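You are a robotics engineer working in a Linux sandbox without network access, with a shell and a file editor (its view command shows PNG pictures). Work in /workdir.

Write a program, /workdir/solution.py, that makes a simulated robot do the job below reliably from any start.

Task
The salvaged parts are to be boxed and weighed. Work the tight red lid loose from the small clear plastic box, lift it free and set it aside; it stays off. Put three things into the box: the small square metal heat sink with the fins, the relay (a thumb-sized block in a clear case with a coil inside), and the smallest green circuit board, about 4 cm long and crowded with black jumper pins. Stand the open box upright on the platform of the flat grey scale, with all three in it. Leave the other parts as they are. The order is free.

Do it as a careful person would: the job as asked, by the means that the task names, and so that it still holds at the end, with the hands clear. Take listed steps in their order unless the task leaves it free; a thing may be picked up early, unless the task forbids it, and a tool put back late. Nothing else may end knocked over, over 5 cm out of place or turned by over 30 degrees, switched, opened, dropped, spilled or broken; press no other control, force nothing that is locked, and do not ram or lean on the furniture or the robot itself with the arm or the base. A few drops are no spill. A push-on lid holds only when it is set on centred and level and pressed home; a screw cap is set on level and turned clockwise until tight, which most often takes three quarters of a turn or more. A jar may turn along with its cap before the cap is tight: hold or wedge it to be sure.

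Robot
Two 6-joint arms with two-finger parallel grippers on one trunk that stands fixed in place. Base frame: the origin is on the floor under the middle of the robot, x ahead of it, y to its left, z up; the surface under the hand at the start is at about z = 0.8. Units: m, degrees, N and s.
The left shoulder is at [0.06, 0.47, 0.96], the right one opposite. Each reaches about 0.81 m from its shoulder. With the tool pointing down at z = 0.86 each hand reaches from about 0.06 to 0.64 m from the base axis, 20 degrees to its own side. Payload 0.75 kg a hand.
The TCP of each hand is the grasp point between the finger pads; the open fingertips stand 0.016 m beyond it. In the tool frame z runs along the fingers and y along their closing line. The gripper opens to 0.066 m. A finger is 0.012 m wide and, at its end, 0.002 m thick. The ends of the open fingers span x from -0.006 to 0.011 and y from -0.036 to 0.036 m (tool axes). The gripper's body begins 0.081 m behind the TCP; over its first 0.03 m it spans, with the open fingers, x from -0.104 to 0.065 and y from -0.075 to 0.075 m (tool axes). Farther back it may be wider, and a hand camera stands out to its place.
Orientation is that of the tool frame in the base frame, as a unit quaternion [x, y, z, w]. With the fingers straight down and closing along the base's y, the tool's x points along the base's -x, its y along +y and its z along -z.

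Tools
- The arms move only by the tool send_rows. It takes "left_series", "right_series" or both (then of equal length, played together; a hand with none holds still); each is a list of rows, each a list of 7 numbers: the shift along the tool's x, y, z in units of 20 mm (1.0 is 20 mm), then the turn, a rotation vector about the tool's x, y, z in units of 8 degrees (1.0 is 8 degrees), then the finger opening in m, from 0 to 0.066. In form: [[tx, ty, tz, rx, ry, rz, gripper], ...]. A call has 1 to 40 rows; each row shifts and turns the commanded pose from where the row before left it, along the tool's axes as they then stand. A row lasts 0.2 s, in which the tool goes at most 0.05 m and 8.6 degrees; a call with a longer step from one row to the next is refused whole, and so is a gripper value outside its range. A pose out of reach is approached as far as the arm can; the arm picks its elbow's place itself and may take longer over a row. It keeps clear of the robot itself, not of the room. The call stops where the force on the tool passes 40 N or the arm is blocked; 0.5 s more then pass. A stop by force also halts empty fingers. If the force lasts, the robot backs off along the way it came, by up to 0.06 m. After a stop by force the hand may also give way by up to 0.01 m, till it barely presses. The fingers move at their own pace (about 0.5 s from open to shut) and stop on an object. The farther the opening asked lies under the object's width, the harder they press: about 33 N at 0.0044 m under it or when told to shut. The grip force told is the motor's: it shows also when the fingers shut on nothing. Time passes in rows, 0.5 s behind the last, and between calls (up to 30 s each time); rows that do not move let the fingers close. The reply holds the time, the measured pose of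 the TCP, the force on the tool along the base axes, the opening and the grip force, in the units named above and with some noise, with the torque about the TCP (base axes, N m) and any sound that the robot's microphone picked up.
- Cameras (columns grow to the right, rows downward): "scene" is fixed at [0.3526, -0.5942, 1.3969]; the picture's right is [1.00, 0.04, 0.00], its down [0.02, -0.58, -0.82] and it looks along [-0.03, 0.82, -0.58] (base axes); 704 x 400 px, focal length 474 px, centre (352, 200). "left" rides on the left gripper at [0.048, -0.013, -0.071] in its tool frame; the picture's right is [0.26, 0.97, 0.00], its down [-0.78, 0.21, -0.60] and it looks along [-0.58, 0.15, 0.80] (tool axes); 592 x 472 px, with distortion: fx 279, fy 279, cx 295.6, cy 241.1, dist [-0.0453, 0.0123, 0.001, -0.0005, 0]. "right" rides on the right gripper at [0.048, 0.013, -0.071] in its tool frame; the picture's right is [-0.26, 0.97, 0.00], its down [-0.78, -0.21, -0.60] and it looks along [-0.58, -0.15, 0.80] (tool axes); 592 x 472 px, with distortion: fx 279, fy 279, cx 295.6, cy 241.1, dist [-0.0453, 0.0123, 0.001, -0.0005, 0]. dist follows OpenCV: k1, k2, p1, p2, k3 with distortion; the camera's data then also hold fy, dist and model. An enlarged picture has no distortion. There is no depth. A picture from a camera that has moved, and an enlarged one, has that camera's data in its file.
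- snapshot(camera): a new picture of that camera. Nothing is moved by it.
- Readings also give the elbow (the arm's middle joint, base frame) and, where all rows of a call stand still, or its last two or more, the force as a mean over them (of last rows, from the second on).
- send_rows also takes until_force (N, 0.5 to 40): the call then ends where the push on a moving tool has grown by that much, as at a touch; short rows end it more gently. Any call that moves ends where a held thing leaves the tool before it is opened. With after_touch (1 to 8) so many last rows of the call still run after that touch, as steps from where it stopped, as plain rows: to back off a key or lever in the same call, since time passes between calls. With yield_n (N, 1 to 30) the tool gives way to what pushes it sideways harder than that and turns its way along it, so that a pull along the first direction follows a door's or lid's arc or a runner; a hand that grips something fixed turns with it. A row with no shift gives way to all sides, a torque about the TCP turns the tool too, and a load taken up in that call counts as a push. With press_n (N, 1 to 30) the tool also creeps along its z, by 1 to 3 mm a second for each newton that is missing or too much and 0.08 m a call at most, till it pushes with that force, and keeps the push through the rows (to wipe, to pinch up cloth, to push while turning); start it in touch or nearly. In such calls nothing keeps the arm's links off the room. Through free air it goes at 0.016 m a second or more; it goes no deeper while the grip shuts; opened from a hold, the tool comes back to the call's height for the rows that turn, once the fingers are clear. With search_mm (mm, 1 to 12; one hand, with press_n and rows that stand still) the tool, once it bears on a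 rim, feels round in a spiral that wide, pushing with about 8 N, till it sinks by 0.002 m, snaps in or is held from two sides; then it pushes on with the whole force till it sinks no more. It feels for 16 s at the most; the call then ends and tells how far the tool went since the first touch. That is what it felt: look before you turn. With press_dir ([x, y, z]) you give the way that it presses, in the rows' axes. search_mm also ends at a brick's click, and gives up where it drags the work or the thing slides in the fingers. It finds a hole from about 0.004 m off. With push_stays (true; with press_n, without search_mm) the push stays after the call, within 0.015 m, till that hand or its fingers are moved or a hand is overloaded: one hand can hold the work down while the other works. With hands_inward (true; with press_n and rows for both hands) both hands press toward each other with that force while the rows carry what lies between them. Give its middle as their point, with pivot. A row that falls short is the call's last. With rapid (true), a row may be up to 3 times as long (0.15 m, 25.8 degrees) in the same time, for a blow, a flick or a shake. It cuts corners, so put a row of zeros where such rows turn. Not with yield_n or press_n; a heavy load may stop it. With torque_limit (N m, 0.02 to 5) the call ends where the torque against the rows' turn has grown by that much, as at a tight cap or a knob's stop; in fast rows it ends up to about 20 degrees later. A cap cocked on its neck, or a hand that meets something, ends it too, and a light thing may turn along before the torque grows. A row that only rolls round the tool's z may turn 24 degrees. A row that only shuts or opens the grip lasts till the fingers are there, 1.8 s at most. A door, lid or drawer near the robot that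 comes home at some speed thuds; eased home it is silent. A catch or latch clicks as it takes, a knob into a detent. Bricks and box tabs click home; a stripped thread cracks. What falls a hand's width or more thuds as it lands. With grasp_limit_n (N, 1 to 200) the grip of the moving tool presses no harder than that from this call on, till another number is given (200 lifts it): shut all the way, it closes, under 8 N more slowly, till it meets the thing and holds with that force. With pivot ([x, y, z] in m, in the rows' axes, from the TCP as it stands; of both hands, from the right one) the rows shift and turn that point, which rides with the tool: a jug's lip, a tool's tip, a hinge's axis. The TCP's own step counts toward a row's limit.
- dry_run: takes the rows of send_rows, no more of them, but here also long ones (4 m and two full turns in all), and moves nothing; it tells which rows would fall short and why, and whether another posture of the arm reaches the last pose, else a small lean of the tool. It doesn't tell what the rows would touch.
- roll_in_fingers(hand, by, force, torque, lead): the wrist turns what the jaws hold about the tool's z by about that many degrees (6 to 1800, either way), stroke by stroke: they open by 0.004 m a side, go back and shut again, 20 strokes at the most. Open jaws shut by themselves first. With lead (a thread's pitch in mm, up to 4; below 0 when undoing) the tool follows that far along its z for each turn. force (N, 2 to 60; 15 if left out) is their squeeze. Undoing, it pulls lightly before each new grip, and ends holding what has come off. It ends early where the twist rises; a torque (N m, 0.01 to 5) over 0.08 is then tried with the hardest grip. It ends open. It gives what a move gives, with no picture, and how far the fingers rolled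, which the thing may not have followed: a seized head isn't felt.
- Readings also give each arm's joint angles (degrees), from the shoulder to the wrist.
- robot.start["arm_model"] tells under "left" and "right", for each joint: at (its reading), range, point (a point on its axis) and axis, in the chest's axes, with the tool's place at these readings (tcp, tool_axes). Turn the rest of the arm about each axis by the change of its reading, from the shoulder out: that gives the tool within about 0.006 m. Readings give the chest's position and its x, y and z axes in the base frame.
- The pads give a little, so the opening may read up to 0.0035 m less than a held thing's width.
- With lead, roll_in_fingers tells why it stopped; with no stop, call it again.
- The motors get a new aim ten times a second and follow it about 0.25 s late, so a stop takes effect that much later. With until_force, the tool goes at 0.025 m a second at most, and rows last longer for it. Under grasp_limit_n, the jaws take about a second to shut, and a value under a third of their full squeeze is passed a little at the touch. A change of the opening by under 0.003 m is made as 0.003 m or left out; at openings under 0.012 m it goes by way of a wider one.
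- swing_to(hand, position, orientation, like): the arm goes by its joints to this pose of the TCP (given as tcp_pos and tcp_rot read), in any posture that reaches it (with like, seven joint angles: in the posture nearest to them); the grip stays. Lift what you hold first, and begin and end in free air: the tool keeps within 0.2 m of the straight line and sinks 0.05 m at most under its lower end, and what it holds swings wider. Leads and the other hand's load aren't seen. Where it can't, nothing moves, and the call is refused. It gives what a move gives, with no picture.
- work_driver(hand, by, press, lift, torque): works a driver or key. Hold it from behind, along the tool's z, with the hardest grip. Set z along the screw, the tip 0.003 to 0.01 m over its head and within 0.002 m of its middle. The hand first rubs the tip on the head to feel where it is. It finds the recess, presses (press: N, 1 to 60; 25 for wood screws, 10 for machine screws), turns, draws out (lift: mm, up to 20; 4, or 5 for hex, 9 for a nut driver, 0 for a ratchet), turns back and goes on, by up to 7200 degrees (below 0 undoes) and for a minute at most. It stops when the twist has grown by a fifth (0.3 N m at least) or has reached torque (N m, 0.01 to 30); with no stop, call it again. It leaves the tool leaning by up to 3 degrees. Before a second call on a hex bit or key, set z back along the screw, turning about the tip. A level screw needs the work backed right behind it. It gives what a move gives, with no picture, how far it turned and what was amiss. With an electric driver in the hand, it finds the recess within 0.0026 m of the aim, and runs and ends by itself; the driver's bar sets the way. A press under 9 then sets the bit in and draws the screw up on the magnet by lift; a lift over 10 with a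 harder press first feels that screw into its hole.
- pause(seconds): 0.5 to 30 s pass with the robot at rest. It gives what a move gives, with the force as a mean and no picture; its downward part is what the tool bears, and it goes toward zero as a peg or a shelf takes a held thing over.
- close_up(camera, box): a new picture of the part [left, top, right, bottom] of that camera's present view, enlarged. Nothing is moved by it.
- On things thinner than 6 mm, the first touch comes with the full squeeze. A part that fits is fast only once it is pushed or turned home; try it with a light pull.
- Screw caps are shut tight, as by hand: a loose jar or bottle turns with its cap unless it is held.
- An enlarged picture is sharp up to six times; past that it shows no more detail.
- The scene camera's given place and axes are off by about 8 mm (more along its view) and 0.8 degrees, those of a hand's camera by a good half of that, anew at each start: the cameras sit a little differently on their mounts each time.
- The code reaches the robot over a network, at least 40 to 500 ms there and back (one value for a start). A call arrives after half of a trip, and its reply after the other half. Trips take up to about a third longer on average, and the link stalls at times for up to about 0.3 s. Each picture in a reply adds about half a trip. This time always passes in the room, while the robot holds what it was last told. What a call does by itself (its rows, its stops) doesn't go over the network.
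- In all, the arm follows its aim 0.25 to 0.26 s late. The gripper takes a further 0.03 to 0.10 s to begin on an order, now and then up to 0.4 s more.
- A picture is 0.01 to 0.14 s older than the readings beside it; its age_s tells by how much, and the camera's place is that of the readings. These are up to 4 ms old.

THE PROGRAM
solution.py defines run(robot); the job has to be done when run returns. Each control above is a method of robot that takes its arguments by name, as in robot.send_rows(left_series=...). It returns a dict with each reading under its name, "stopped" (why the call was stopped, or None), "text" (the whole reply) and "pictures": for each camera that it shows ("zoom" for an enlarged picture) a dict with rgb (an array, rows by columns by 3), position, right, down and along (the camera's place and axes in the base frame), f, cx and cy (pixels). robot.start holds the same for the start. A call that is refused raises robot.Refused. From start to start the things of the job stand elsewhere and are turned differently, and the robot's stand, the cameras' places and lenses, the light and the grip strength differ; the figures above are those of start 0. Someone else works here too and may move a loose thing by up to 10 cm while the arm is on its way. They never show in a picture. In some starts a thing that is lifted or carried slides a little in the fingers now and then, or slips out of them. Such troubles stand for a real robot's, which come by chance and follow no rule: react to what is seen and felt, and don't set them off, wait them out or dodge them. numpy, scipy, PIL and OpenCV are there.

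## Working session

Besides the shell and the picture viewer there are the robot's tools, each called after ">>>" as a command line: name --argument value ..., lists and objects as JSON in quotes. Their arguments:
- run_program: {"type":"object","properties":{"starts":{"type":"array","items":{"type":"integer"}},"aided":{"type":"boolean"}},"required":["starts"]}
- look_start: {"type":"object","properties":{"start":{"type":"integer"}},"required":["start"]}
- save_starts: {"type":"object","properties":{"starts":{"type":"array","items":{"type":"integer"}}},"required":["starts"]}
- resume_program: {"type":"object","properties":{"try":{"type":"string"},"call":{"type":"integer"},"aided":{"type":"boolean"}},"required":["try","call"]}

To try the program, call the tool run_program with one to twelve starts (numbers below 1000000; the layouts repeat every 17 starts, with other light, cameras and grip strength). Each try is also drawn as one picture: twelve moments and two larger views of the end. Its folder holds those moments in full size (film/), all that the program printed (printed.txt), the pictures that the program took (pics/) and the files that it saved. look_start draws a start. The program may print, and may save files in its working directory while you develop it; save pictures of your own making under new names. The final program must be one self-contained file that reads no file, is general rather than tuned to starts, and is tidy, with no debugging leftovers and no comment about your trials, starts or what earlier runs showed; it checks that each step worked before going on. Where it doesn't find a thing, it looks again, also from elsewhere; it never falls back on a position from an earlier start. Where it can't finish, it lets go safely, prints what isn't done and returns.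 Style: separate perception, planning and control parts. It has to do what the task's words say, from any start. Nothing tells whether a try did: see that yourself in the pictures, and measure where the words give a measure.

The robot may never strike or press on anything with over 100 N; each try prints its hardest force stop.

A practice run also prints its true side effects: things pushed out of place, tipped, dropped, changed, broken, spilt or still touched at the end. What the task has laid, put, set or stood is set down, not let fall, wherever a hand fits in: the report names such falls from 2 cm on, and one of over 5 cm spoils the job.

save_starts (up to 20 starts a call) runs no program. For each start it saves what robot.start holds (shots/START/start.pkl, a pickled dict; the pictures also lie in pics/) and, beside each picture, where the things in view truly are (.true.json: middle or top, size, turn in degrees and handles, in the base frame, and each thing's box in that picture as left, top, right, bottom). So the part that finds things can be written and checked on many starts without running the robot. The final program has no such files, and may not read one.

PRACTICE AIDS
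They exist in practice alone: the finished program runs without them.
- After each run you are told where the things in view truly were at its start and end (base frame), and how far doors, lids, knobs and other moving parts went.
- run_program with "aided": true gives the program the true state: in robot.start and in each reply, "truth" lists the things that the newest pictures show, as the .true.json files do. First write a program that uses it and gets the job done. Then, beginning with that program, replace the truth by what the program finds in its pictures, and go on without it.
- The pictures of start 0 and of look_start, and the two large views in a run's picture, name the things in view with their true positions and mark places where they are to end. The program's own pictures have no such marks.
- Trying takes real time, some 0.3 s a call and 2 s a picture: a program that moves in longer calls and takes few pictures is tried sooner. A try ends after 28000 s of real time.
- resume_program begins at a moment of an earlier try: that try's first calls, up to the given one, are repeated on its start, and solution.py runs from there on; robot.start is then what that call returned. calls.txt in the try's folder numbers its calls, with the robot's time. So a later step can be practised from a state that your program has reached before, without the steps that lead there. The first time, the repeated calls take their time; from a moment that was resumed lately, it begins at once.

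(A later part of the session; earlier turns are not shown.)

View /tmp/a.png

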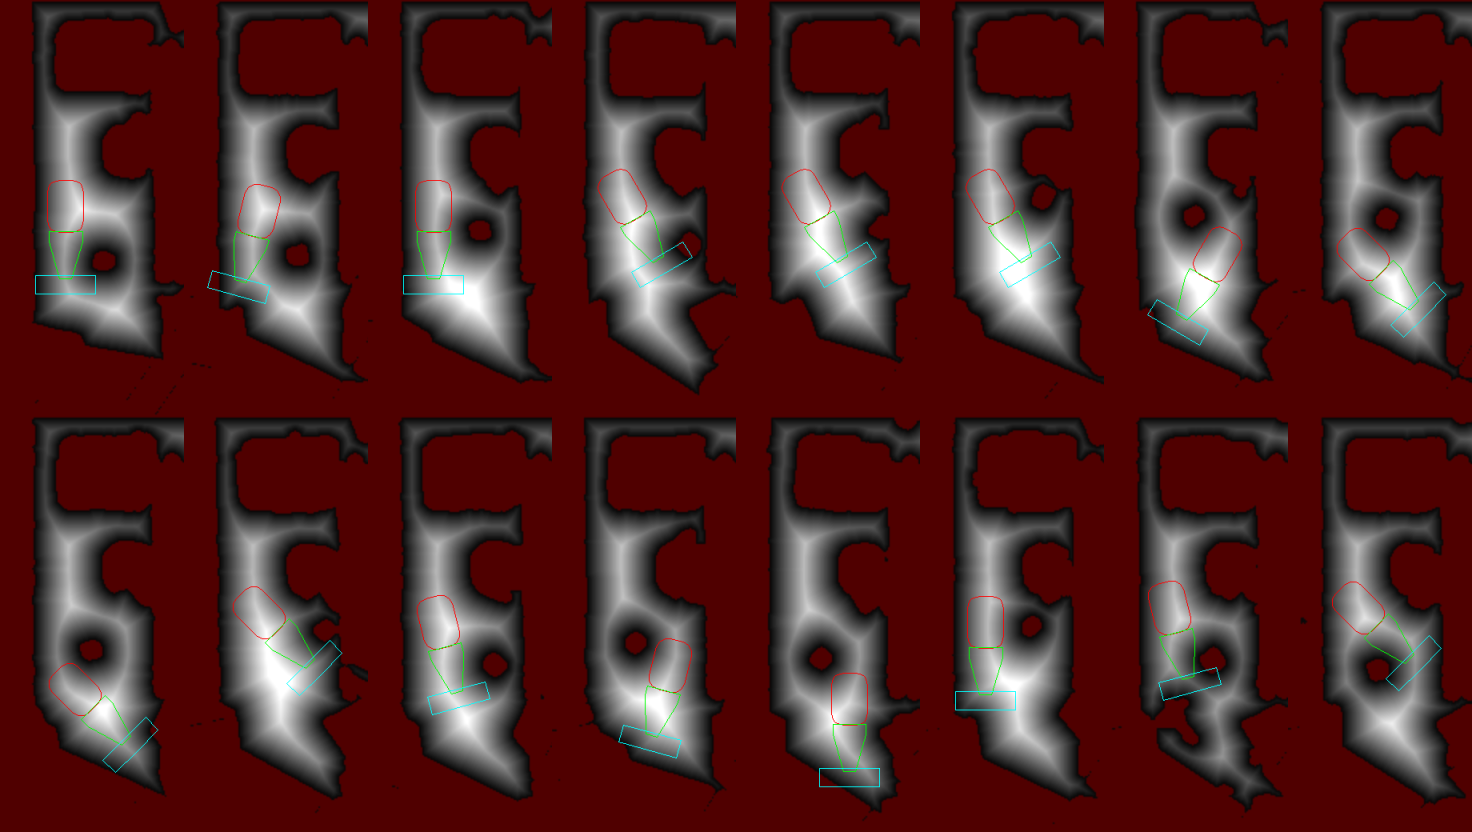

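>>> run_program --starts '[209,215,216,217,220,224,225,229]' --aided true

```text
start 209: the program ran to its end; ended at 308 s after 152 calls; force stops 0; side effects: none; picture: runs/038_start209/film.png
truly, at the start (base frame, m): parts box middle [0.47, 0.08, 0.826], turned -90.0 degrees; heat sink middle [0.403, 0.288, 0.807], turned -16.0 degrees; jumper board middle [0.583, 0.205, 0.811], turned -70.0 degrees; clear relay middle [0.648, 0.092, 0.812], turned -83.0 degrees; parts scale pan top [0.448, -0.15, 0.818], turned -90.0 degrees; parts scale middle [0.43, -0.15, 0.809], turned -90.0 degrees; parts scale tare button middle [0.344, -0.205, 0.819], slid to -0.0 (shut 0.0, open 0.002); lid middle [0.47, 0.08, 0.851], turned -90.0 degrees; tin signal modulator middle [0.628, -0.043, 0.813], turned -98.0 degrees; red wire middle [0.631, -0.067, 0.803]; 20-pin memory chip marked 006 middle [0.604, 0.051, 0.805], turned -102.0 degrees; orange wire middle [0.639, -0.066, 0.805]; blue wire middle [0.64, -0.081, 0.804]; 20-pin memory chip marked 005 middle [0.614, 0.05, 0.805], turned -112.0 degrees; black wire middle [0.651, -0.072, 0.807]; black wire middle [0.652, -0.084, 0.808]
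truly, at the end (base frame, m): parts box middle [0.446, -0.15, 0.844], turned -91.0 degrees; heat sink middle [0.449, -0.148, 0.849], turned 9.0 degrees; jumper board middle [0.444, -0.132, 0.832], turned 3.0 degrees; clear relay middle [0.446, -0.174, 0.832], turned -92.0 degrees; parts scale pan top [0.448, -0.15, 0.818], turned -90.0 degrees; lid middle [0.37, 0.389, 0.818], turned -137.0 degrees; parts scale tare button middle [0.344, -0.205, 0.819], slid to -0.0 (shut 0.0, open 0.002); cell contact slider middle [0.6, -0.309, 0.839], slid to 0.0 (shut 0.0, open 0.007); parts scale middle [0.43, -0.15, 0.809], turned -90.0 degrees; cell tester load key middle [0.618, -0.359, 0.828], slid to -0.0 (shut 0.0, open 0.002); aa battery middle [0.61, -0.427, 0.807], turned 0.0 degrees; aa battery middle [0.61, -0.455, 0.807], turned 0.0 degrees; aa battery middle [0.61, -0.483, 0.807], turned 0.0 degrees; cell tester middle [0.63, -0.335, 0.821], turned -90.0 degrees; board with two cracked joints middle [0.63, -0.585, 0.805], turned -86.0 degrees
truly, parts that move: parts scale tare button slides from 0 (shut) to 2 (open) mm: -0 at the start, -0 to -0 on the way, -0 at the end; cell contact slider slides from 0 (shut) to 7 (open) mm: 0 at the start, 0 to 0 on the way, 0 at the end; cell tester load key slides from 0 (shut) to 2 (open) mm: -0 at the start, -0 to -0 on the way, -0 at the end; chip tester power switch slides from 0 (shut) to 12 (open) mm: 0 at the start, 0 to 0 on the way, 0 at the end; chip tester test key slides from 0 (shut) to 2 (open) mm: -0 at the start, -0 to -0 on the way, -0 at the end; test socket lid turns from 0 (shut) to 105 (open) degrees: -0 at the start, -0 to -0 on the way, -0 at the end

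start 215: the program ran to its end; ended at 372 s after 187 calls; force stops 3, the hardest at 40 N; side effects: none; picture: runs/038_start215/film.png
truly, at the start (base frame, m): parts box middle [0.47, 0.13, 0.826], turned -90.0 degrees; heat sink middle [0.444, 0.362, 0.807], turned 55.0 degrees; jumper board middle [0.599, 0.253, 0.811], turned 120.0 degrees; clear relay middle [0.648, 0.142, 0.812], turned -83.0 degrees; parts scale pan top [0.448, -0.1, 0.818], turned -90.0 degrees; parts scale tare button middle [0.344, -0.155, 0.819], slid to -0.0 (shut 0.0, open 0.002); parts scale middle [0.43, -0.1, 0.809], turned -90.0 degrees; lid middle [0.47, 0.13, 0.851], turned -90.0 degrees; edge connector adapter middle [0.6, 0.152, 0.804], turned -95.0 degrees; 20-pin memory chip marked 006 middle [0.604, 0.101, 0.805], turned -102.0 degrees; tin signal modulator middle [0.628, 0.007, 0.813], turned -98.0 degrees; red wire middle [0.631, -0.017, 0.803]; 20-pin memory chip marked 005 middle [0.614, 0.1, 0.805], turned -112.0 degrees; orange wire middle [0.639, -0.016, 0.805]; blue wire middle [0.64, -0.031, 0.804]; 16-pin memory chip middle [0.628, 0.096, 0.805], turned -98.0 degrees
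truly, at the end (base frame, m): parts box middle [0.446, -0.1, 0.844], turned -89.0 degrees; heat sink middle [0.443, -0.076, 0.848], turned 67.0 degrees; jumper board middle [0.449, -0.073, 0.832], turned 171.0 degrees; clear relay middle [0.449, -0.116, 0.832], turned -79.0 degrees; parts scale pan top [0.448, -0.104, 0.818], turned -91.0 degrees; lid middle [0.337, 0.233, 0.818], turned -95.0 degrees; parts scale tare button middle [0.343, -0.157, 0.819], slid to -0.0 (shut 0.0, open 0.002); aa battery middle [0.61, -0.405, 0.807], turned 0.0 degrees; aa battery middle [0.61, -0.433, 0.807], turned 0.0 degrees; aa battery middle [0.61, -0.377, 0.807], turned 0.0 degrees; cell contact slider middle [0.6, -0.259, 0.839], slid to 0.0 (shut 0.0, open 0.007); chip tester power switch middle [0.617, 0.544, 0.845], slid to 0.0 (shut 0.0, open 0.012); cell tester load key middle [0.618, -0.309, 0.828], slid to -0.0 (shut 0.0, open 0.002); cell tester middle [0.63, -0.285, 0.821], turned -90.0 degrees; chip tester test key middle [0.618, 0.612, 0.84], slid to -0.0 (shut 0.0, open 0.002); board with two cracked joints middle [0.63, -0.535, 0.805], turned -86.0 degrees
truly, parts that move: parts scale tare button slides from 0 (shut) to 2 (open) mm: -0 at the start, -0 to -0 on the way, -0 at the end; cell contact slider slides from 0 (shut) to 7 (open) mm: 0 at the start, 0 to 0 on the way, 0 at the end; chip tester power switch slides from 0 (shut) to 12 (open) mm: 0 at the start, 0 to 0 on the way, 0 at the end; chip tester test key slides from 0 (shut) to 2 (open) mm: -0 at the start, -0 to -0 on the way, -0 at the end; test socket lid turns from 0 (shut) to 105 (open) degrees: -0 at the start, -0 to -0 on the way, -0 at the end; cell tester load key slides from 0 (shut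) to 2 (open) mm: -0 at the start, -0 to -0 on the way, -0 at the end; sprung cell contact slides from 0 (shut) to 4 (open) mm: -0 at the start, -0 to -0 on the way, -0 at the end

start 216: the program ran to its end; ended at 348 s after 168 calls; force stops 0; side effects: none; picture: runs/038_start216/film.png
truly, at the start (base frame, m): parts box middle [0.47, 0.13, 0.826], turned -90.0 degrees; heat sink middle [0.401, 0.382, 0.807], turned 166.0 degrees; jumper board middle [0.617, 0.232, 0.811], turned -104.0 degrees; clear relay middle [0.648, 0.142, 0.812], turned -83.0 degrees; parts scale pan top [0.448, -0.1, 0.818], turned -90.0 degrees; parts scale tare button middle [0.344, -0.155, 0.819], slid to -0.0 (shut 0.0, open 0.002); parts scale middle [0.43, -0.1, 0.809], turned -90.0 degrees; lid middle [0.47, 0.13, 0.851], turned -90.0 degrees; tin signal modulator middle [0.628, 0.007, 0.813], turned -98.0 degrees; red wire middle [0.631, -0.017, 0.803]; orange wire middle [0.639, -0.016, 0.805]; blue wire middle [0.64, -0.031, 0.804]; 20-pin memory chip marked 006 middle [0.604, 0.1, 0.805], turned -102.0 degrees; cell contact slider middle [0.6, -0.259, 0.839], slid to 0.0 (shut 0.0, open 0.007); black wire middle [0.651, -0.022, 0.807]; black wire middle [0.652, -0.034, 0.808]
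truly, at the end (base frame, m): parts box middle [0.445, -0.101, 0.844], turned -96.0 degrees; heat sink middle [0.445, -0.101, 0.849], turned 175.0 degrees; jumper board middle [0.446, -0.084, 0.832], turned -92.0 degrees; clear relay middle [0.444, -0.129, 0.832], turned -93.0 degrees; parts scale pan top [0.448, -0.1, 0.818], turned -90.0 degrees; lid middle [0.389, 0.243, 0.818], turned -139.0 degrees; parts scale tare button middle [0.344, -0.155, 0.819], slid to -0.0 (shut 0.0, open 0.002); aa battery middle [0.61, -0.405, 0.807], turned 0.0 degrees; aa battery middle [0.61, -0.433, 0.807], turned 0.0 degrees; aa battery middle [0.61, -0.377, 0.807], turned 0.0 degrees; cell contact slider middle [0.6, -0.259, 0.839], slid to 0.0 (shut 0.0, open 0.007); cell tester load key middle [0.618, -0.309, 0.828], slid to -0.0 (shut 0.0, open 0.002); cell tester middle [0.63, -0.285, 0.821], turned -90.0 degrees; board with two cracked joints middle [0.63, -0.535, 0.805], turned -86.0 degrees; parts scale middle [0.43, -0.1, 0.809], turned -90.0 degrees; solder reel middle [0.595, -0.635, 0.812], turned -82.0 degrees
truly, parts that move: parts scale tare button slides from 0 (shut) to 2 (open) mm: -0 at the start, -0 to -0 on the way, -0 at the end; cell contact slider slides from 0 (shut) to 7 (open) mm: 0 at the start, 0 to 0 on the way, 0 at the end; cell tester load key slides from 0 (shut) to 2 (open) mm: -0 at the start, -0 to -0 on the way, -0 at the end; chip tester power switch slides from 0 (shut) to 12 (open) mm: 0 at the start, 0 to 0 on the way, 0 at the end; test socket lid turns from 0 (shut) to 105 (open) degrees: -0 at the start, -0 to -0 on the way, -0 at the end

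start 217: the program ran to its end; ended at 303 s after 153 calls; force stops 1, the hardest at 40 N; side effects: none; picture: runs/038_start217/film.png
truly, at the start (base frame, m): parts box middle [0.42, 0.08, 0.826], turned -90.0 degrees; heat sink middle [0.421, 0.323, 0.807], turned 51.0 degrees; jumper board middle [0.56, 0.223, 0.811], turned 60.0 degrees; clear relay middle [0.598, 0.092, 0.812], turned -83.0 degrees; parts scale pan top [0.398, -0.15, 0.818], turned -90.0 degrees; lid middle [0.42, 0.08, 0.851], turned -90.0 degrees; parts scale middle [0.38, -0.15, 0.809], turned -90.0 degrees; parts scale tare button middle [0.294, -0.205, 0.819], slid to -0.0 (shut 0.0, open 0.002); 20-pin memory chip marked 006 middle [0.554, 0.051, 0.805], turned -102.0 degrees; tin signal modulator middle [0.578, -0.043, 0.813], turned -98.0 degrees; 20-pin memory chip marked 005 middle [0.564, 0.05, 0.805], turned -112.0 degrees; red wire middle [0.581, -0.067, 0.803]; edge connector adapter middle [0.55, 0.102, 0.804], turned -95.0 degrees; 16-pin memory chip middle [0.578, 0.046, 0.805], turned -98.0 degrees; orange wire middle [0.589, -0.066, 0.805]; blue wire middle [0.59, -0.081, 0.804]
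truly, at the end (base frame, m): parts box middle [0.396, -0.151, 0.844], turned -93.0 degrees; heat sink middle [0.399, -0.15, 0.849], turned 88.0 degrees; jumper board middle [0.395, -0.134, 0.832], turned -1.0 degrees; clear relay middle [0.397, -0.176, 0.832], turned -91.0 degrees; parts scale pan top [0.398, -0.15, 0.818], turned -90.0 degrees; lid middle [0.297, 0.214, 0.818], turned -93.0 degrees; parts scale tare button middle [0.294, -0.205, 0.819], slid to -0.0 (shut 0.0, open 0.002); cell contact slider middle [0.55, -0.309, 0.839], slid to 0.0 (shut 0.0, open 0.007); cell tester load key middle [0.568, -0.359, 0.828], slid to -0.0 (shut 0.0, open 0.002); aa battery middle [0.56, -0.427, 0.807], turned 0.0 degrees; aa battery middle [0.56, -0.455, 0.807], turned 0.0 degrees; aa battery middle [0.56, -0.483, 0.807], turned 0.0 degrees; cell tester middle [0.58, -0.335, 0.821], turned -90.0 degrees; parts scale middle [0.38, -0.15, 0.809], turned -90.0 degrees; chip tester middle [0.595, 0.52, 0.828], turned -90.0 degrees; test socket lid middle [0.613, 0.556, 0.853], turned to -0.0 degrees (shut 0.0, open 105.0)
truly, parts that move: parts scale tare button slides from 0 (shut) to 2 (open) mm: -0 at the start, -0 to -0 on the way, -0 at the end; test socket lid turns from 0 (shut) to 105 (open) degrees: -0 at the start, -0 to -0 on the way, -0 at the end; cell contact slider slides from 0 (shut) to 7 (open) mm: 0 at the start, 0 to 0 on the way, 0 at the end; cell tester load key slides from 0 (shut) to 2 (open) mm: -0 at the start, -0 to -0 on the way, -0 at the end; chip tester power switch slides from 0 (shut) to 12 (open) mm: 0 at the start, 0 to 0 on the way, 0 at the end; chip tester test key slides from 0 (shut) to 2 (open) mm: -0 at the start, -0 to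 -0 on the way, -0 at the end

start 220: the program ran to its end; ended at 356 s after 164 calls; force stops 0; side effects: none; picture: runs/038_start220/film.png
truly, at the start (base frame, m): parts box middle [0.42, 0.08, 0.826], turned -90.0 degrees; heat sink middle [0.406, 0.277, 0.807], turned -99.0 degrees; jumper board middle [0.555, 0.197, 0.811], turned 22.0 degrees; clear relay middle [0.598, 0.092, 0.812], turned -83.0 degrees; parts scale pan top [0.398, -0.15, 0.818], turned -90.0 degrees; parts scale middle [0.38, -0.15, 0.809], turned -90.0 degrees; parts scale tare button middle [0.294, -0.205, 0.819], slid to -0.0 (shut 0.0, open 0.002); lid middle [0.42, 0.08, 0.851], turned -90.0 degrees; tin signal modulator middle [0.578, -0.043, 0.813], turned -98.0 degrees; red wire middle [0.581, -0.067, 0.803]; orange wire middle [0.589, -0.066, 0.805]; blue wire middle [0.59, -0.081, 0.804]; black wire middle [0.602, -0.084, 0.808]; black wire middle [0.601, -0.072, 0.807]; 20-pin memory chip marked 006 middle [0.554, 0.05, 0.805], turned -102.0 degrees; cell contact slider middle [0.55, -0.309, 0.839], slid to 0.0 (shut 0.0, open 0.007)
truly, at the end (base frame, m): parts box middle [0.397, -0.151, 0.844], turned -94.0 degrees; heat sink middle [0.397, -0.148, 0.849], turned -93.0 degrees; jumper board middle [0.393, -0.132, 0.832], turned -2.0 degrees; clear relay middle [0.395, -0.177, 0.832], turned -97.0 degrees; parts scale pan top [0.398, -0.15, 0.818], turned -90.0 degrees; parts scale tare button middle [0.294, -0.205, 0.819], slid to -0.0 (shut 0.0, open 0.002); lid middle [0.289, 0.218, 0.818], turned -91.0 degrees; cell contact slider middle [0.55, -0.309, 0.839], slid to 0.0 (shut 0.0, open 0.007); cell tester load key middle [0.568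, -0.359, 0.828], slid to -0.0 (shut 0.0, open 0.002); aa battery middle [0.56, -0.427, 0.807], turned 0.0 degrees; aa battery middle [0.56, -0.455, 0.807], turned 0.0 degrees; aa battery middle [0.56, -0.483, 0.807], turned 0.0 degrees; cell tester middle [0.58, -0.335, 0.821], turned -90.0 degrees; parts scale middle [0.38, -0.15, 0.809], turned -90.0 degrees; chip tester middle [0.595, 0.52, 0.828], turned -90.0 degrees; board with two cracked joints middle [0.58, -0.585, 0.805], turned -86.0 degrees
truly, parts that move: parts scale tare button slides from 0 (shut) to 2 (open) mm: -0 at the start, -0 to -0 on the way, -0 at the end; cell contact slider slides from 0 (shut) to 7 (open) mm: 0 at the start, 0 to 0 on the way, 0 at the end; cell tester load key slides from 0 (shut) to 2 (open) mm: -0 at the start, -0 to -0 on the way, -0 at the end; chip tester power switch slides from 0 (shut) to 12 (open) mm: 0 at the start, 0 to 0 on the way, 0 at the end; test socket lid turns from 0 (shut) to 105 (open) degrees: -0 at the start, -0 to -0 on the way, -0 at the end; chip tester test key slides from 0 (shut) to 2 (open) mm: -0 at the start, -0 to -0 on the way, -0 at the end

start 224: the program ran to its end; ended at 343 s after 163 calls; force stops 0; side effects: none; picture: runs/038_start224/film.png
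truly, at the start (base frame, m): parts box middle [0.42, 0.08, 0.826], turned -90.0 degrees; heat sink middle [0.351, 0.24, 0.807], turned 150.0 degrees; jumper board middle [0.546, 0.208, 0.811], turned 58.0 degrees; clear relay middle [0.598, 0.092, 0.812], turned -83.0 degrees; parts scale pan top [0.398, -0.15, 0.818], turned -90.0 degrees; parts scale middle [0.38, -0.15, 0.809], turned -90.0 degrees; parts scale tare button middle [0.294, -0.205, 0.819], slid to -0.0 (shut 0.0, open 0.002); lid middle [0.42, 0.08, 0.851], turned -90.0 degrees; tin signal modulator middle [0.578, -0.043, 0.813], turned -98.0 degrees; red wire middle [0.581, -0.067, 0.803]; orange wire middle [0.589, -0.066, 0.805]; blue wire middle [0.59, -0.081, 0.804]; edge connector adapter middle [0.55, 0.102, 0.804], turned -95.0 degrees; 20-pin memory chip marked 006 middle [0.554, 0.051, 0.805], turned -102.0 degrees; black wire middle [0.601, -0.072, 0.807]; black wire middle [0.602, -0.084, 0.808]
truly, at the end (base frame, m): parts box middle [0.398, -0.151, 0.844], turned -92.0 degrees; heat sink middle [0.4, -0.149, 0.849], turned -176.0 degrees; jumper board middle [0.395, -0.131, 0.832], turned -1.0 degrees; clear relay middle [0.399, -0.177, 0.832], turned -92.0 degrees; parts scale pan top [0.398, -0.15, 0.818], turned -90.0 degrees; lid middle [0.419, 0.337, 0.818], turned -62.0 degrees; parts scale tare button middle [0.294, -0.205, 0.819], slid to -0.0 (shut 0.0, open 0.002); cell contact slider middle [0.55, -0.309, 0.839], slid to 0.0 (shut 0.0, open 0.007); chip tester power switch middle [0.567, 0.494, 0.845], slid to 0.0 (shut 0.0, open 0.012); cell tester load key middle [0.568, -0.359, 0.828], slid to -0.0 (shut 0.0, open 0.002); aa battery middle [0.56, -0.427, 0.807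], turned 0.0 degrees; aa battery middle [0.56, -0.455, 0.807], turned 0.0 degrees; aa battery middle [0.56, -0.483, 0.807], turned 0.0 degrees; chip tester test key middle [0.568, 0.562, 0.84], slid to -0.0 (shut 0.0, open 0.002); cell tester middle [0.58, -0.335, 0.821], turned -90.0 degrees; parts scale middle [0.38, -0.15, 0.809], turned -90.0 degrees
truly, parts that move: parts scale tare button slides from 0 (shut) to 2 (open) mm: -0 at the start, -0 to -0 on the way, -0 at the end; chip tester power switch slides from 0 (shut) to 12 (open) mm: 0 at the start, 0 to 0 on the way, 0 at the end; chip tester test key slides from 0 (shut) to 2 (open) mm: -0 at the start, -0 to -0 on the way, -0 at the end; test socket lid turns from 0 (shut) to 105 (open) degrees: -0 at the start, -0 to -0 on the way, -0 at the end; cell contact slider slides from 0 (shut) to 7 (open) mm: 0 at the start, 0 to 0 on the way, 0 at the end; cell tester load key slides from 0 (shut) to 2 (open) mm: -0 at the start, -0 to -0 on the way, -0 at the end

start 225: the program ran to its end; ended at 406 s after 199 calls; force stops 2, the hardest at 40 N; side effects: none; picture: runs/038_start225/film.png
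truly, at the start (base frame, m): parts box middle [0.42, 0.08, 0.826], turned -90.0 degrees; heat sink middle [0.374, 0.247, 0.807], turned -154.0 degrees; jumper board middle [0.571, 0.187, 0.811], turned -93.0 degrees; clear relay middle [0.598, 0.092, 0.812], turned -83.0 degrees; parts scale pan top [0.398, -0.15, 0.818], turned -90.0 degrees; lid middle [0.42, 0.08, 0.851], turned -90.0 degrees; parts scale middle [0.38, -0.15, 0.809], turned -90.0 degrees; parts scale tare button middle [0.294, -0.205, 0.819], slid to -0.0 (shut 0.0, open 0.002); 20-pin memory chip marked 006 middle [0.554, 0.051, 0.805], turned -102.0 degrees; tin signal modulator middle [0.578, -0.043, 0.813], turned -98.0 degrees; 20-pin memory chip marked 005 middle [0.564, 0.05, 0.805], turned -112.0 degrees; red wire middle [0.581, -0.067, 0.803]; orange wire middle [0.589, -0.066, 0.805]; edge connector adapter middle [0.55, 0.102, 0.804], turned -95.0 degrees; 16-pin memory chip middle [0.578, 0.046, 0.805], turned -98.0 degrees; blue wire middle [0.59, -0.081, 0.804]
truly, at the end (base frame, m): parts box middle [0.397, -0.153, 0.844], turned -88.0 degrees; heat sink middle [0.397, -0.155, 0.85], turned -88.0 degrees; jumper board middle [0.39, -0.126, 0.832], turned 26.0 degrees; clear relay middle [0.4, -0.164, 0.832], turned -83.0 degrees; parts scale pan top [0.397, -0.156, 0.818], turned -91.0 degrees; lid middle [0.329, 0.349, 0.818], turned -137.0 degrees; parts scale tare button middle [0.293, -0.21, 0.819], slid to -0.0 (shut 0.0, open 0.002); cell contact slider middle [0.55, -0.309, 0.839], slid to 0.0 (shut 0.0, open 0.007); cell tester load key middle [0.568, -0.359, 0.828], slid to -0.0 (shut 0.0, open 0.002); aa battery middle [0.56, -0.427, 0.807], turned 0.0 degrees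; aa battery middle [0.56, -0.455, 0.807], turned 0.0 degrees; aa battery middle [0.56, -0.483, 0.807], turned 0.0 degrees; cell tester middle [0.58, -0.335, 0.821], turned -90.0 degrees; parts scale middle [0.379, -0.156, 0.809], turned -91.0 degrees; chip tester middle [0.595, 0.52, 0.828], turned -90.0 degrees; board with two cracked joints middle [0.58, -0.585, 0.805], turned -86.0 degrees
truly, parts that move: parts scale tare button slides from 0 (shut) to 2 (open) mm: -0 at the start, -0 to -0 on the way, -0 at the end; cell contact slider slides from 0 (shut) to 7 (open) mm: 0 at the start, 0 to 0 on the way, 0 at the end; cell tester load key slides from 0 (shut) to 2 (open) mm: -0 at the start, -0 to -0 on the way, -0 at the end; chip tester power switch slides from 0 (shut) to 12 (open) mm: 0 at the start, 0 to 0 on the way, 0 at the end; test socket lid turns from 0 (shut) to 105 (open) degrees: -0 at the start, -0 to -0 on the way, -0 at the end; chip tester test key slides from 0 (shut) to 2 (open) mm: -0 at the start, -0 to -0 on the way, -0 at the end; sprung cell contact slides from 0 (shut) to 4 (open) mm: -0 at the start, -0 to -0 on the way, -0 at the end

start 229: the program ran to its end; ended at 315 s after 152 calls; force stops 0; side effects: none; picture: runs/038_start229/film.png
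truly, at the start (base frame, m): parts box middle [0.42, 0.03, 0.826], turned -90.0 degrees; heat sink middle [0.335, 0.219, 0.807], turned -47.0 degrees; jumper board middle [0.542, 0.16, 0.811], turned 102.0 degrees; clear relay middle [0.598, 0.042, 0.812], turned -83.0 degrees; parts scale pan top [0.398, -0.2, 0.818], turned -90.0 degrees; parts scale middle [0.38, -0.2, 0.809], turned -90.0 degrees; lid middle [0.42, 0.03, 0.851], turned -90.0 degrees; parts scale tare button middle [0.294, -0.255, 0.819], slid to -0.0 (shut 0.0, open 0.002); tin signal modulator middle [0.578, -0.093, 0.813], turned -98.0 degrees; 20-pin memory chip marked 006 middle [0.554, 0.0, 0.805], turned -102.0 degrees; red wire middle [0.581, -0.117, 0.803]; orange wire middle [0.589, -0.116, 0.805]; 20-pin memory chip marked 005 middle [0.564, -0.001, 0.805], turned -112.0 degrees; blue wire middle [0.59, -0.131, 0.804]; black wire middle [0.601, -0.122, 0.807]; black wire middle [0.602, -0.134, 0.808]
truly, at the end (base frame, m): parts box middle [0.396, -0.199, 0.844], turned -88.0 degrees; heat sink middle [0.395, -0.197, 0.849], turned 5.0 degrees; jumper board middle [0.391, -0.181, 0.832], turned -178.0 degrees; clear relay middle [0.398, -0.226, 0.832], turned -89.0 degrees; parts scale pan top [0.398, -0.2, 0.818], turned -90.0 degrees; parts scale tare button middle [0.294, -0.255, 0.819], slid to -0.0 (shut 0.0, open 0.002); lid middle [0.43, 0.281, 0.818], turned -74.0 degrees; cell contact slider middle [0.55, -0.359, 0.839], slid to 0.0 (shut 0.0, open 0.007); parts scale middle [0.38, -0.2, 0.809], turned -90.0 degrees; cell tester load key middle [0.568, -0.409, 0.828], slid to -0.0 (shut 0.0, open 0.002); aa battery middle [0.56, -0.477, 0.807], turned 0.0 degrees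; cell tester middle [0.58, -0.385, 0.821], turned -90.0 degrees; aa battery middle [0.56, -0.505, 0.807], turned 0.0 degrees; aa battery middle [0.56, -0.533, 0.807], turned 0.0 degrees; board with two cracked joints middle [0.58, -0.635, 0.805], turned -86.0 degrees
truly, parts that move: parts scale tare button slides from 0 (shut) to 2 (open) mm: -0 at the start, -0 to -0 on the way, -0 at the end; cell contact slider slides from 0 (shut) to 7 (open) mm: 0 at the start, 0 to 0 on the way, 0 at the end; cell tester load key slides from 0 (shut) to 2 (open) mm: -0 at the start, -0 to -0 on the way, -0 at the end; chip tester power switch slides from 0 (shut) to 12 (open) mm: 0 at the start, 0 to 0 on the way, 0 at the end; chip tester test key slides from 0 (shut) to 2 (open) mm: -0 at the start, -0 to -0 on the way, -0 at the end; test socket lid turns from 0 (shut) to 105 (open) degrees: -0 at the start, -0 to -0 on the way, -0 at the end
```

```bash
cd /workdir && python3 dev/sum.py 'runs/038*'
```

```text
038_start209 heat E1.05  
038_start215 boxT0.84 heat E0.85 scaleE1.05 {'weigh': 4} fall lid 14 | stop@87 | stop@93 | stop@111 | 128 heat sink slipped out of the fingers. | SCALE[430, -103, 809, -91, 0] | 159 box slipped out of the fingers.
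038_start216 boxE1.02 relayE0.85 {'weigh': 5} 
038_start217 heat E0.95 scaleE1.09 {'lower_into_box:circuit board': 4} fall lid 17 | stop@88
038_start220 heat E0.90 relayE1.05 {'weigh': 4} err v16 heat sink 117.4,-161.4
038_start224 boxE1.09 heat E0.92  v30 circuit board DOUBT 0.00 best 0.26 d[-24.4 -56.3] | 100 circuit board seems to have been moved.
038_start225 boxE0.84 heat E0.97 {'lower_into_box:relay': 4, 'weigh': 79} stop@142 | stop@151 | SCALE[379, -156, 809, -91, 0] | fall box 30 | fall jb 34 | err v47 box 174.3,30. | err v48 box 175.1,29.4 | 169 box does not stand on the pan.
038_start229 heat E1.06 relayT0.83  
```

```bash
cd /workdir && ls dev dev/src && wc -l dev/src/* && cat dev/lg.sh && dev/lg.sh 038_start225 '## /weigh' 70
```

```text
dev:
a.png
arms.py
b.png
ba.py
ba2.py
ba3.py
e1.py
e10.py
e11.py
e12.py
e13.py
e14.py
e15.py
e16.py
e17.py
e18.py
e19.py
e2.py
e20.py
e21.py
e22.py
e23.py
e24.py
e25.py
e3.py
e4.py
e5.py
e6.py
e7.py
e7b.py
e8.py
e9.py
ev.py
fake.py
fb.py
fb2.py
fit2.py
fitfinger.py
fitshape.py
fric.py
fric2.py
harness.py
lg.sh
lib0.py
lib1.py
m1.png
m2.png
mk.sh
mont.py
neg.py
nom.py
ov.py
plot.py
rig.py
shape.pkl
show.py
show_truth.py
spy.py
src
stub.py
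sub.py
sum.py
t1.py
t2.py
t3.py
t4.py
t5.py
t6.py
t_cal.py
t_kin.py
vw.py

dev/src:
a_geometry.py
b_camera.py
c_things.py
d_planning.py
e_control.py
f_job.py
  157 dev/src/a_geometry.py
  250 dev/src/b_camera.py
  360 dev/src/c_things.py
  199 dev/src/d_planning.py
  189 dev/src/e_control.py
  338 dev/src/f_job.py
 1493 total
#!/bin/bash
# lg.sh dir from-pattern [count]
grep -v '      err' /workdir/runs/$1/log.txt | sed -E 's/ q\[[^]]*\]//; s/ +/ /g; s/pitch/pt/; s/\[ /[/g' | grep -A${3:-40} -m1 -- "$2" | cut -c1-190
## /weigh
 v38 scale SEEN 1.30/1.00 [372.2 -146.7 800. ] y-89 t0 h18 d[-0.3 3. ]
134 t281 L n14 p[327.9 419.3 1080. ] pt89 F[3 -2 -7] w66.0/0 
135 t284 R n11 p[302.8 -194.7 1011.4] pt85 F[-10 -12 -5] w66.0/0 
136 snapshot right 
 v39 scale SEEN 1.39/1.00 [372.9 -149.7 800. ] y-90 t0 h18 d[0.4 0. ]
137 t288 R n10 p[327.4 -418.2 1078.9] pt90 F[-1 1 -10] w66.0/0 
138 t291 L n14 p[374. 111.1 939.3] pt85 F[-10 12 -2] w66.0/0 
139 close_up left 
 v40 box SEEN 1.24/1.00 [416.3 80.9 800. ] y2 t0 h53 d[-0.1 1.6]
140 t296 L n14 p[328.7 418.4 1079.6] pt90 F[4 -1 -6] w66.0/0 
141 t301 R n24 p[383. 77. 899.1] pt74 F[-17 -32 -4] w66.0/0 
142 t303 R n3 p[379.7 78.8 888.6] pt74 F[-14 -26 -5] w66.0/0 stopped in row 3 (right hand): the force on the tool passed its limit at 40 N (the readings are from after the stop); the command
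143 t304 R n2 p[379.3 78. 870.4] pt74 F[14 28 1] w66.0/0 
144 snapshot right 
 v41 box STAYS 1.00 best 1.00 d[-0.1 1.6]
145 t306 R n4 p[379.1 77.8 871.9] pt74 F[-9 -18 -6] w20.4/0 
146 t308 R n5 p[378.6 77.4 830.7] pt75 F[3 6 6] w20.4/0 hs[424 81 831 y-86 t3] 
147 t309 R n3 p[377.6 78.5 839.3] pt74 F[6 10 -6] w20.4/0 
148 t310 R n2 p[378.9 80.4 848. ] pt74 F[-1 -3 -8] w20.4/0 
149 t312 R n4 p[379.6 80.5 849.7] pt74 F[2 1 -2] w4.8/25 box[423 79 827 y-88 t1] hs[422 81 832 y-87 t3] jb[417 98 814 y-4 t1] rl[425 53 815 y-87 t1] 
150 t314 R n6 p[377.6 77.7 877.6] pt74 F[-1 -2 -11] w4.5/25 box[419 76 853 y-89 t4] hs[419 78 858 y-87 t5] jb[413 95 840 y-4 t4] rl[421 50 841 y-87 t4] 
151 t315 R n17 p[377.1 76.1 887. ] pt74 F[-17 -31 -5] w4.5/24 box[419 75 862 y-89 t4] hs[418 77 867 y-87 t5] jb[413 94 850 y-4 t4] rl[420 49 850 y-87 t4] stopped in row 3 (right hand): the f
152 t319 R n17 p[351.8 -145.6 878.1] pt74 F[10 15 3] w4.2/26 box[390 -127 877 y-65 t57] hs[396 -144 860 y-63 t57] jb[385 -118 867 y17 t57] rl[397 -131 847 y-57 t57] sc[379 -156 809 y-91 t0] 
153 t321 R n5 p[354.5 -146.9 874.2] pt72 F[-2 4 26] w4.5/25 box[391 -128 877 y-60 t59] hs[399 -144 859 y-58 t59] jb[387 -120 868 y17 t59] rl[400 -131 847 y-52 t59] 
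154 t322 R n4 p[352.1 -153. 861.7] pt74 F[-2 0 15] w19.5/0 box[396 -135 877 y-57 t67] hs[403 -149 857 y-51 t66] jb[390 -125 868 y10 t67] rl[405 -134 847 y-47 t66] 
155 t324 R n6 p[352.4 -156. 893.3] pt76 F[-1 0 -11] w19.5/0 box[400 -139 876 y-88 t63] hs[400 -156 858 y-84 t65] jb[391 -130 868 y5 t63] rl[403 -142 845 y-73 t65] 
156 t327 R n12 p[348.5 -172.1 941.7] pt85 F[-2 0 -10] w66.0/0 box[400 -155 874 y-88 t79] hs[401 -170 851 y-1 t90] jb[391 -146 866 y2 t69] rl[403 -152 842 y1 t90] 
157 close_up right 
 v42 box not 0.71/0.85 [415.9 -114.4 800. ] y-2 t0 h53 d[23.5 40.3]
158 t331 R n9 p[375.7 -191. 941.7] pt85 F[-11 -9 -2] w66.0/0 
159 close_up right 
 v43 box not 0.82/0.85 [410.4 -62.3 800. ] y-88 t0 h53 d[18. 92.4]
160 t335 R n12 p[345.8 -290.5 940. ] pt85 F[14 11 1] w66.0/0 
161 close_up right 
 v44 box not 0.61/0.85 [424.6 -237.1 818. ] y-16 t0 h53 d[32.2 -82.4]
162 t338 R n10 p[355.4 -49.6 941.3] pt85 F[-13 -20 -5] w66.0/0 box[398 -86 844 y-89 t0] hs[399 -87 850 y-88 t0] jb[392 -58 832 y26 t0] rl[401 -97 832 y-83 t0] 
163 close_up right 
 v45 box not 
164 t342 R n9 p[475.1 -222.2 942.1] pt85 F[-9 -5 1] w66.0/0 
165 close_up right 
 v46 box not 0.80/0.85 [530.8 -149.3 800. ] y-83 t0 h53 d[140.4 -63.7]
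166 t344 R n6 p[478.4 -104.6 939.4] pt85 F[-21 -20 -6] w66.0/0 
167 close_up right 
 v47 box SEEN 0.85/0.85 [564.7 -55.6 818. ] y-65 t0 h53 d[174.3 30. ]
168 t347 R n4 p[490. -100.1 948.8] pt75 F[20 20 2] w66.0/0 
169 close_up right 
 v48 box SEEN 0.84/0.72 [565.5 -56.3 818. ] y-64 t0 h53 d[175.1 29.4]
!! 169 Setback: the box does not stand on the pan.
## /clear_hands
170 t349 L n4 p[328.4 418.9 1081.5] pt90 F[-1 0 -1] w66.0/0 
171 t350 R n4 p[489.8 -100.5 949.3] pt75 F[17 16 0] w66.0/0 
## /weigh
172 t352 R n2 p[489.7 -100.4 949.9] pt75 F[8 7 -4] w66.0/0 
173 close_up right 
 v49 box not 0.86/1.00 [565.8 -56.2 818. ] y-63 t0 h53 d[175.4 29.5]
174 t355 R n10 p[535.2 -137.8 952.7] pt75 F[-25 -14 -7] w66.0/0 
175 close_up right 
 v50 box not 0.74/1.00 [640.8 28.6 800. ] y17 t0 h53 d[250.3 114.3]
176 t359 R n12 p[518.9 -200.6 939. ] pt85 F[25 15 1] w66.0/0 
177 close_up right 
 v51 box not 0.69/1.00 [629.9 -101.8 800. ] y-53 t0 h53 d[239.5 -16.1]
178 t364 R n14 p[330.2 -419.9 1079.9] pt90 F[14 4 5] w66.0/0 
179 t368 L n16 p[485.3 117.8 939.6] pt76 F[-15 12 -2] w66.0/0 
180 close_up left 
 v52 box not 0.84/1.00 [578.8 -18.5 800. ] y28 t0 h53 d[188.3 67.1]
181 t371 L n8 p[338.6 -8.8 958.3] pt65 F[8 -11 -2] w66.0/0 
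182 close_up left 
 v53 box SEEN 1.09/1.00 [390.5 -81.7 818. ] y2 t0 h53 d[0.1 3.9]
183 t373 L n4 p[329.3 -15.9 953.9] pt75 F[-8 17 -4] w66.0/0 
184 close_up left 
```

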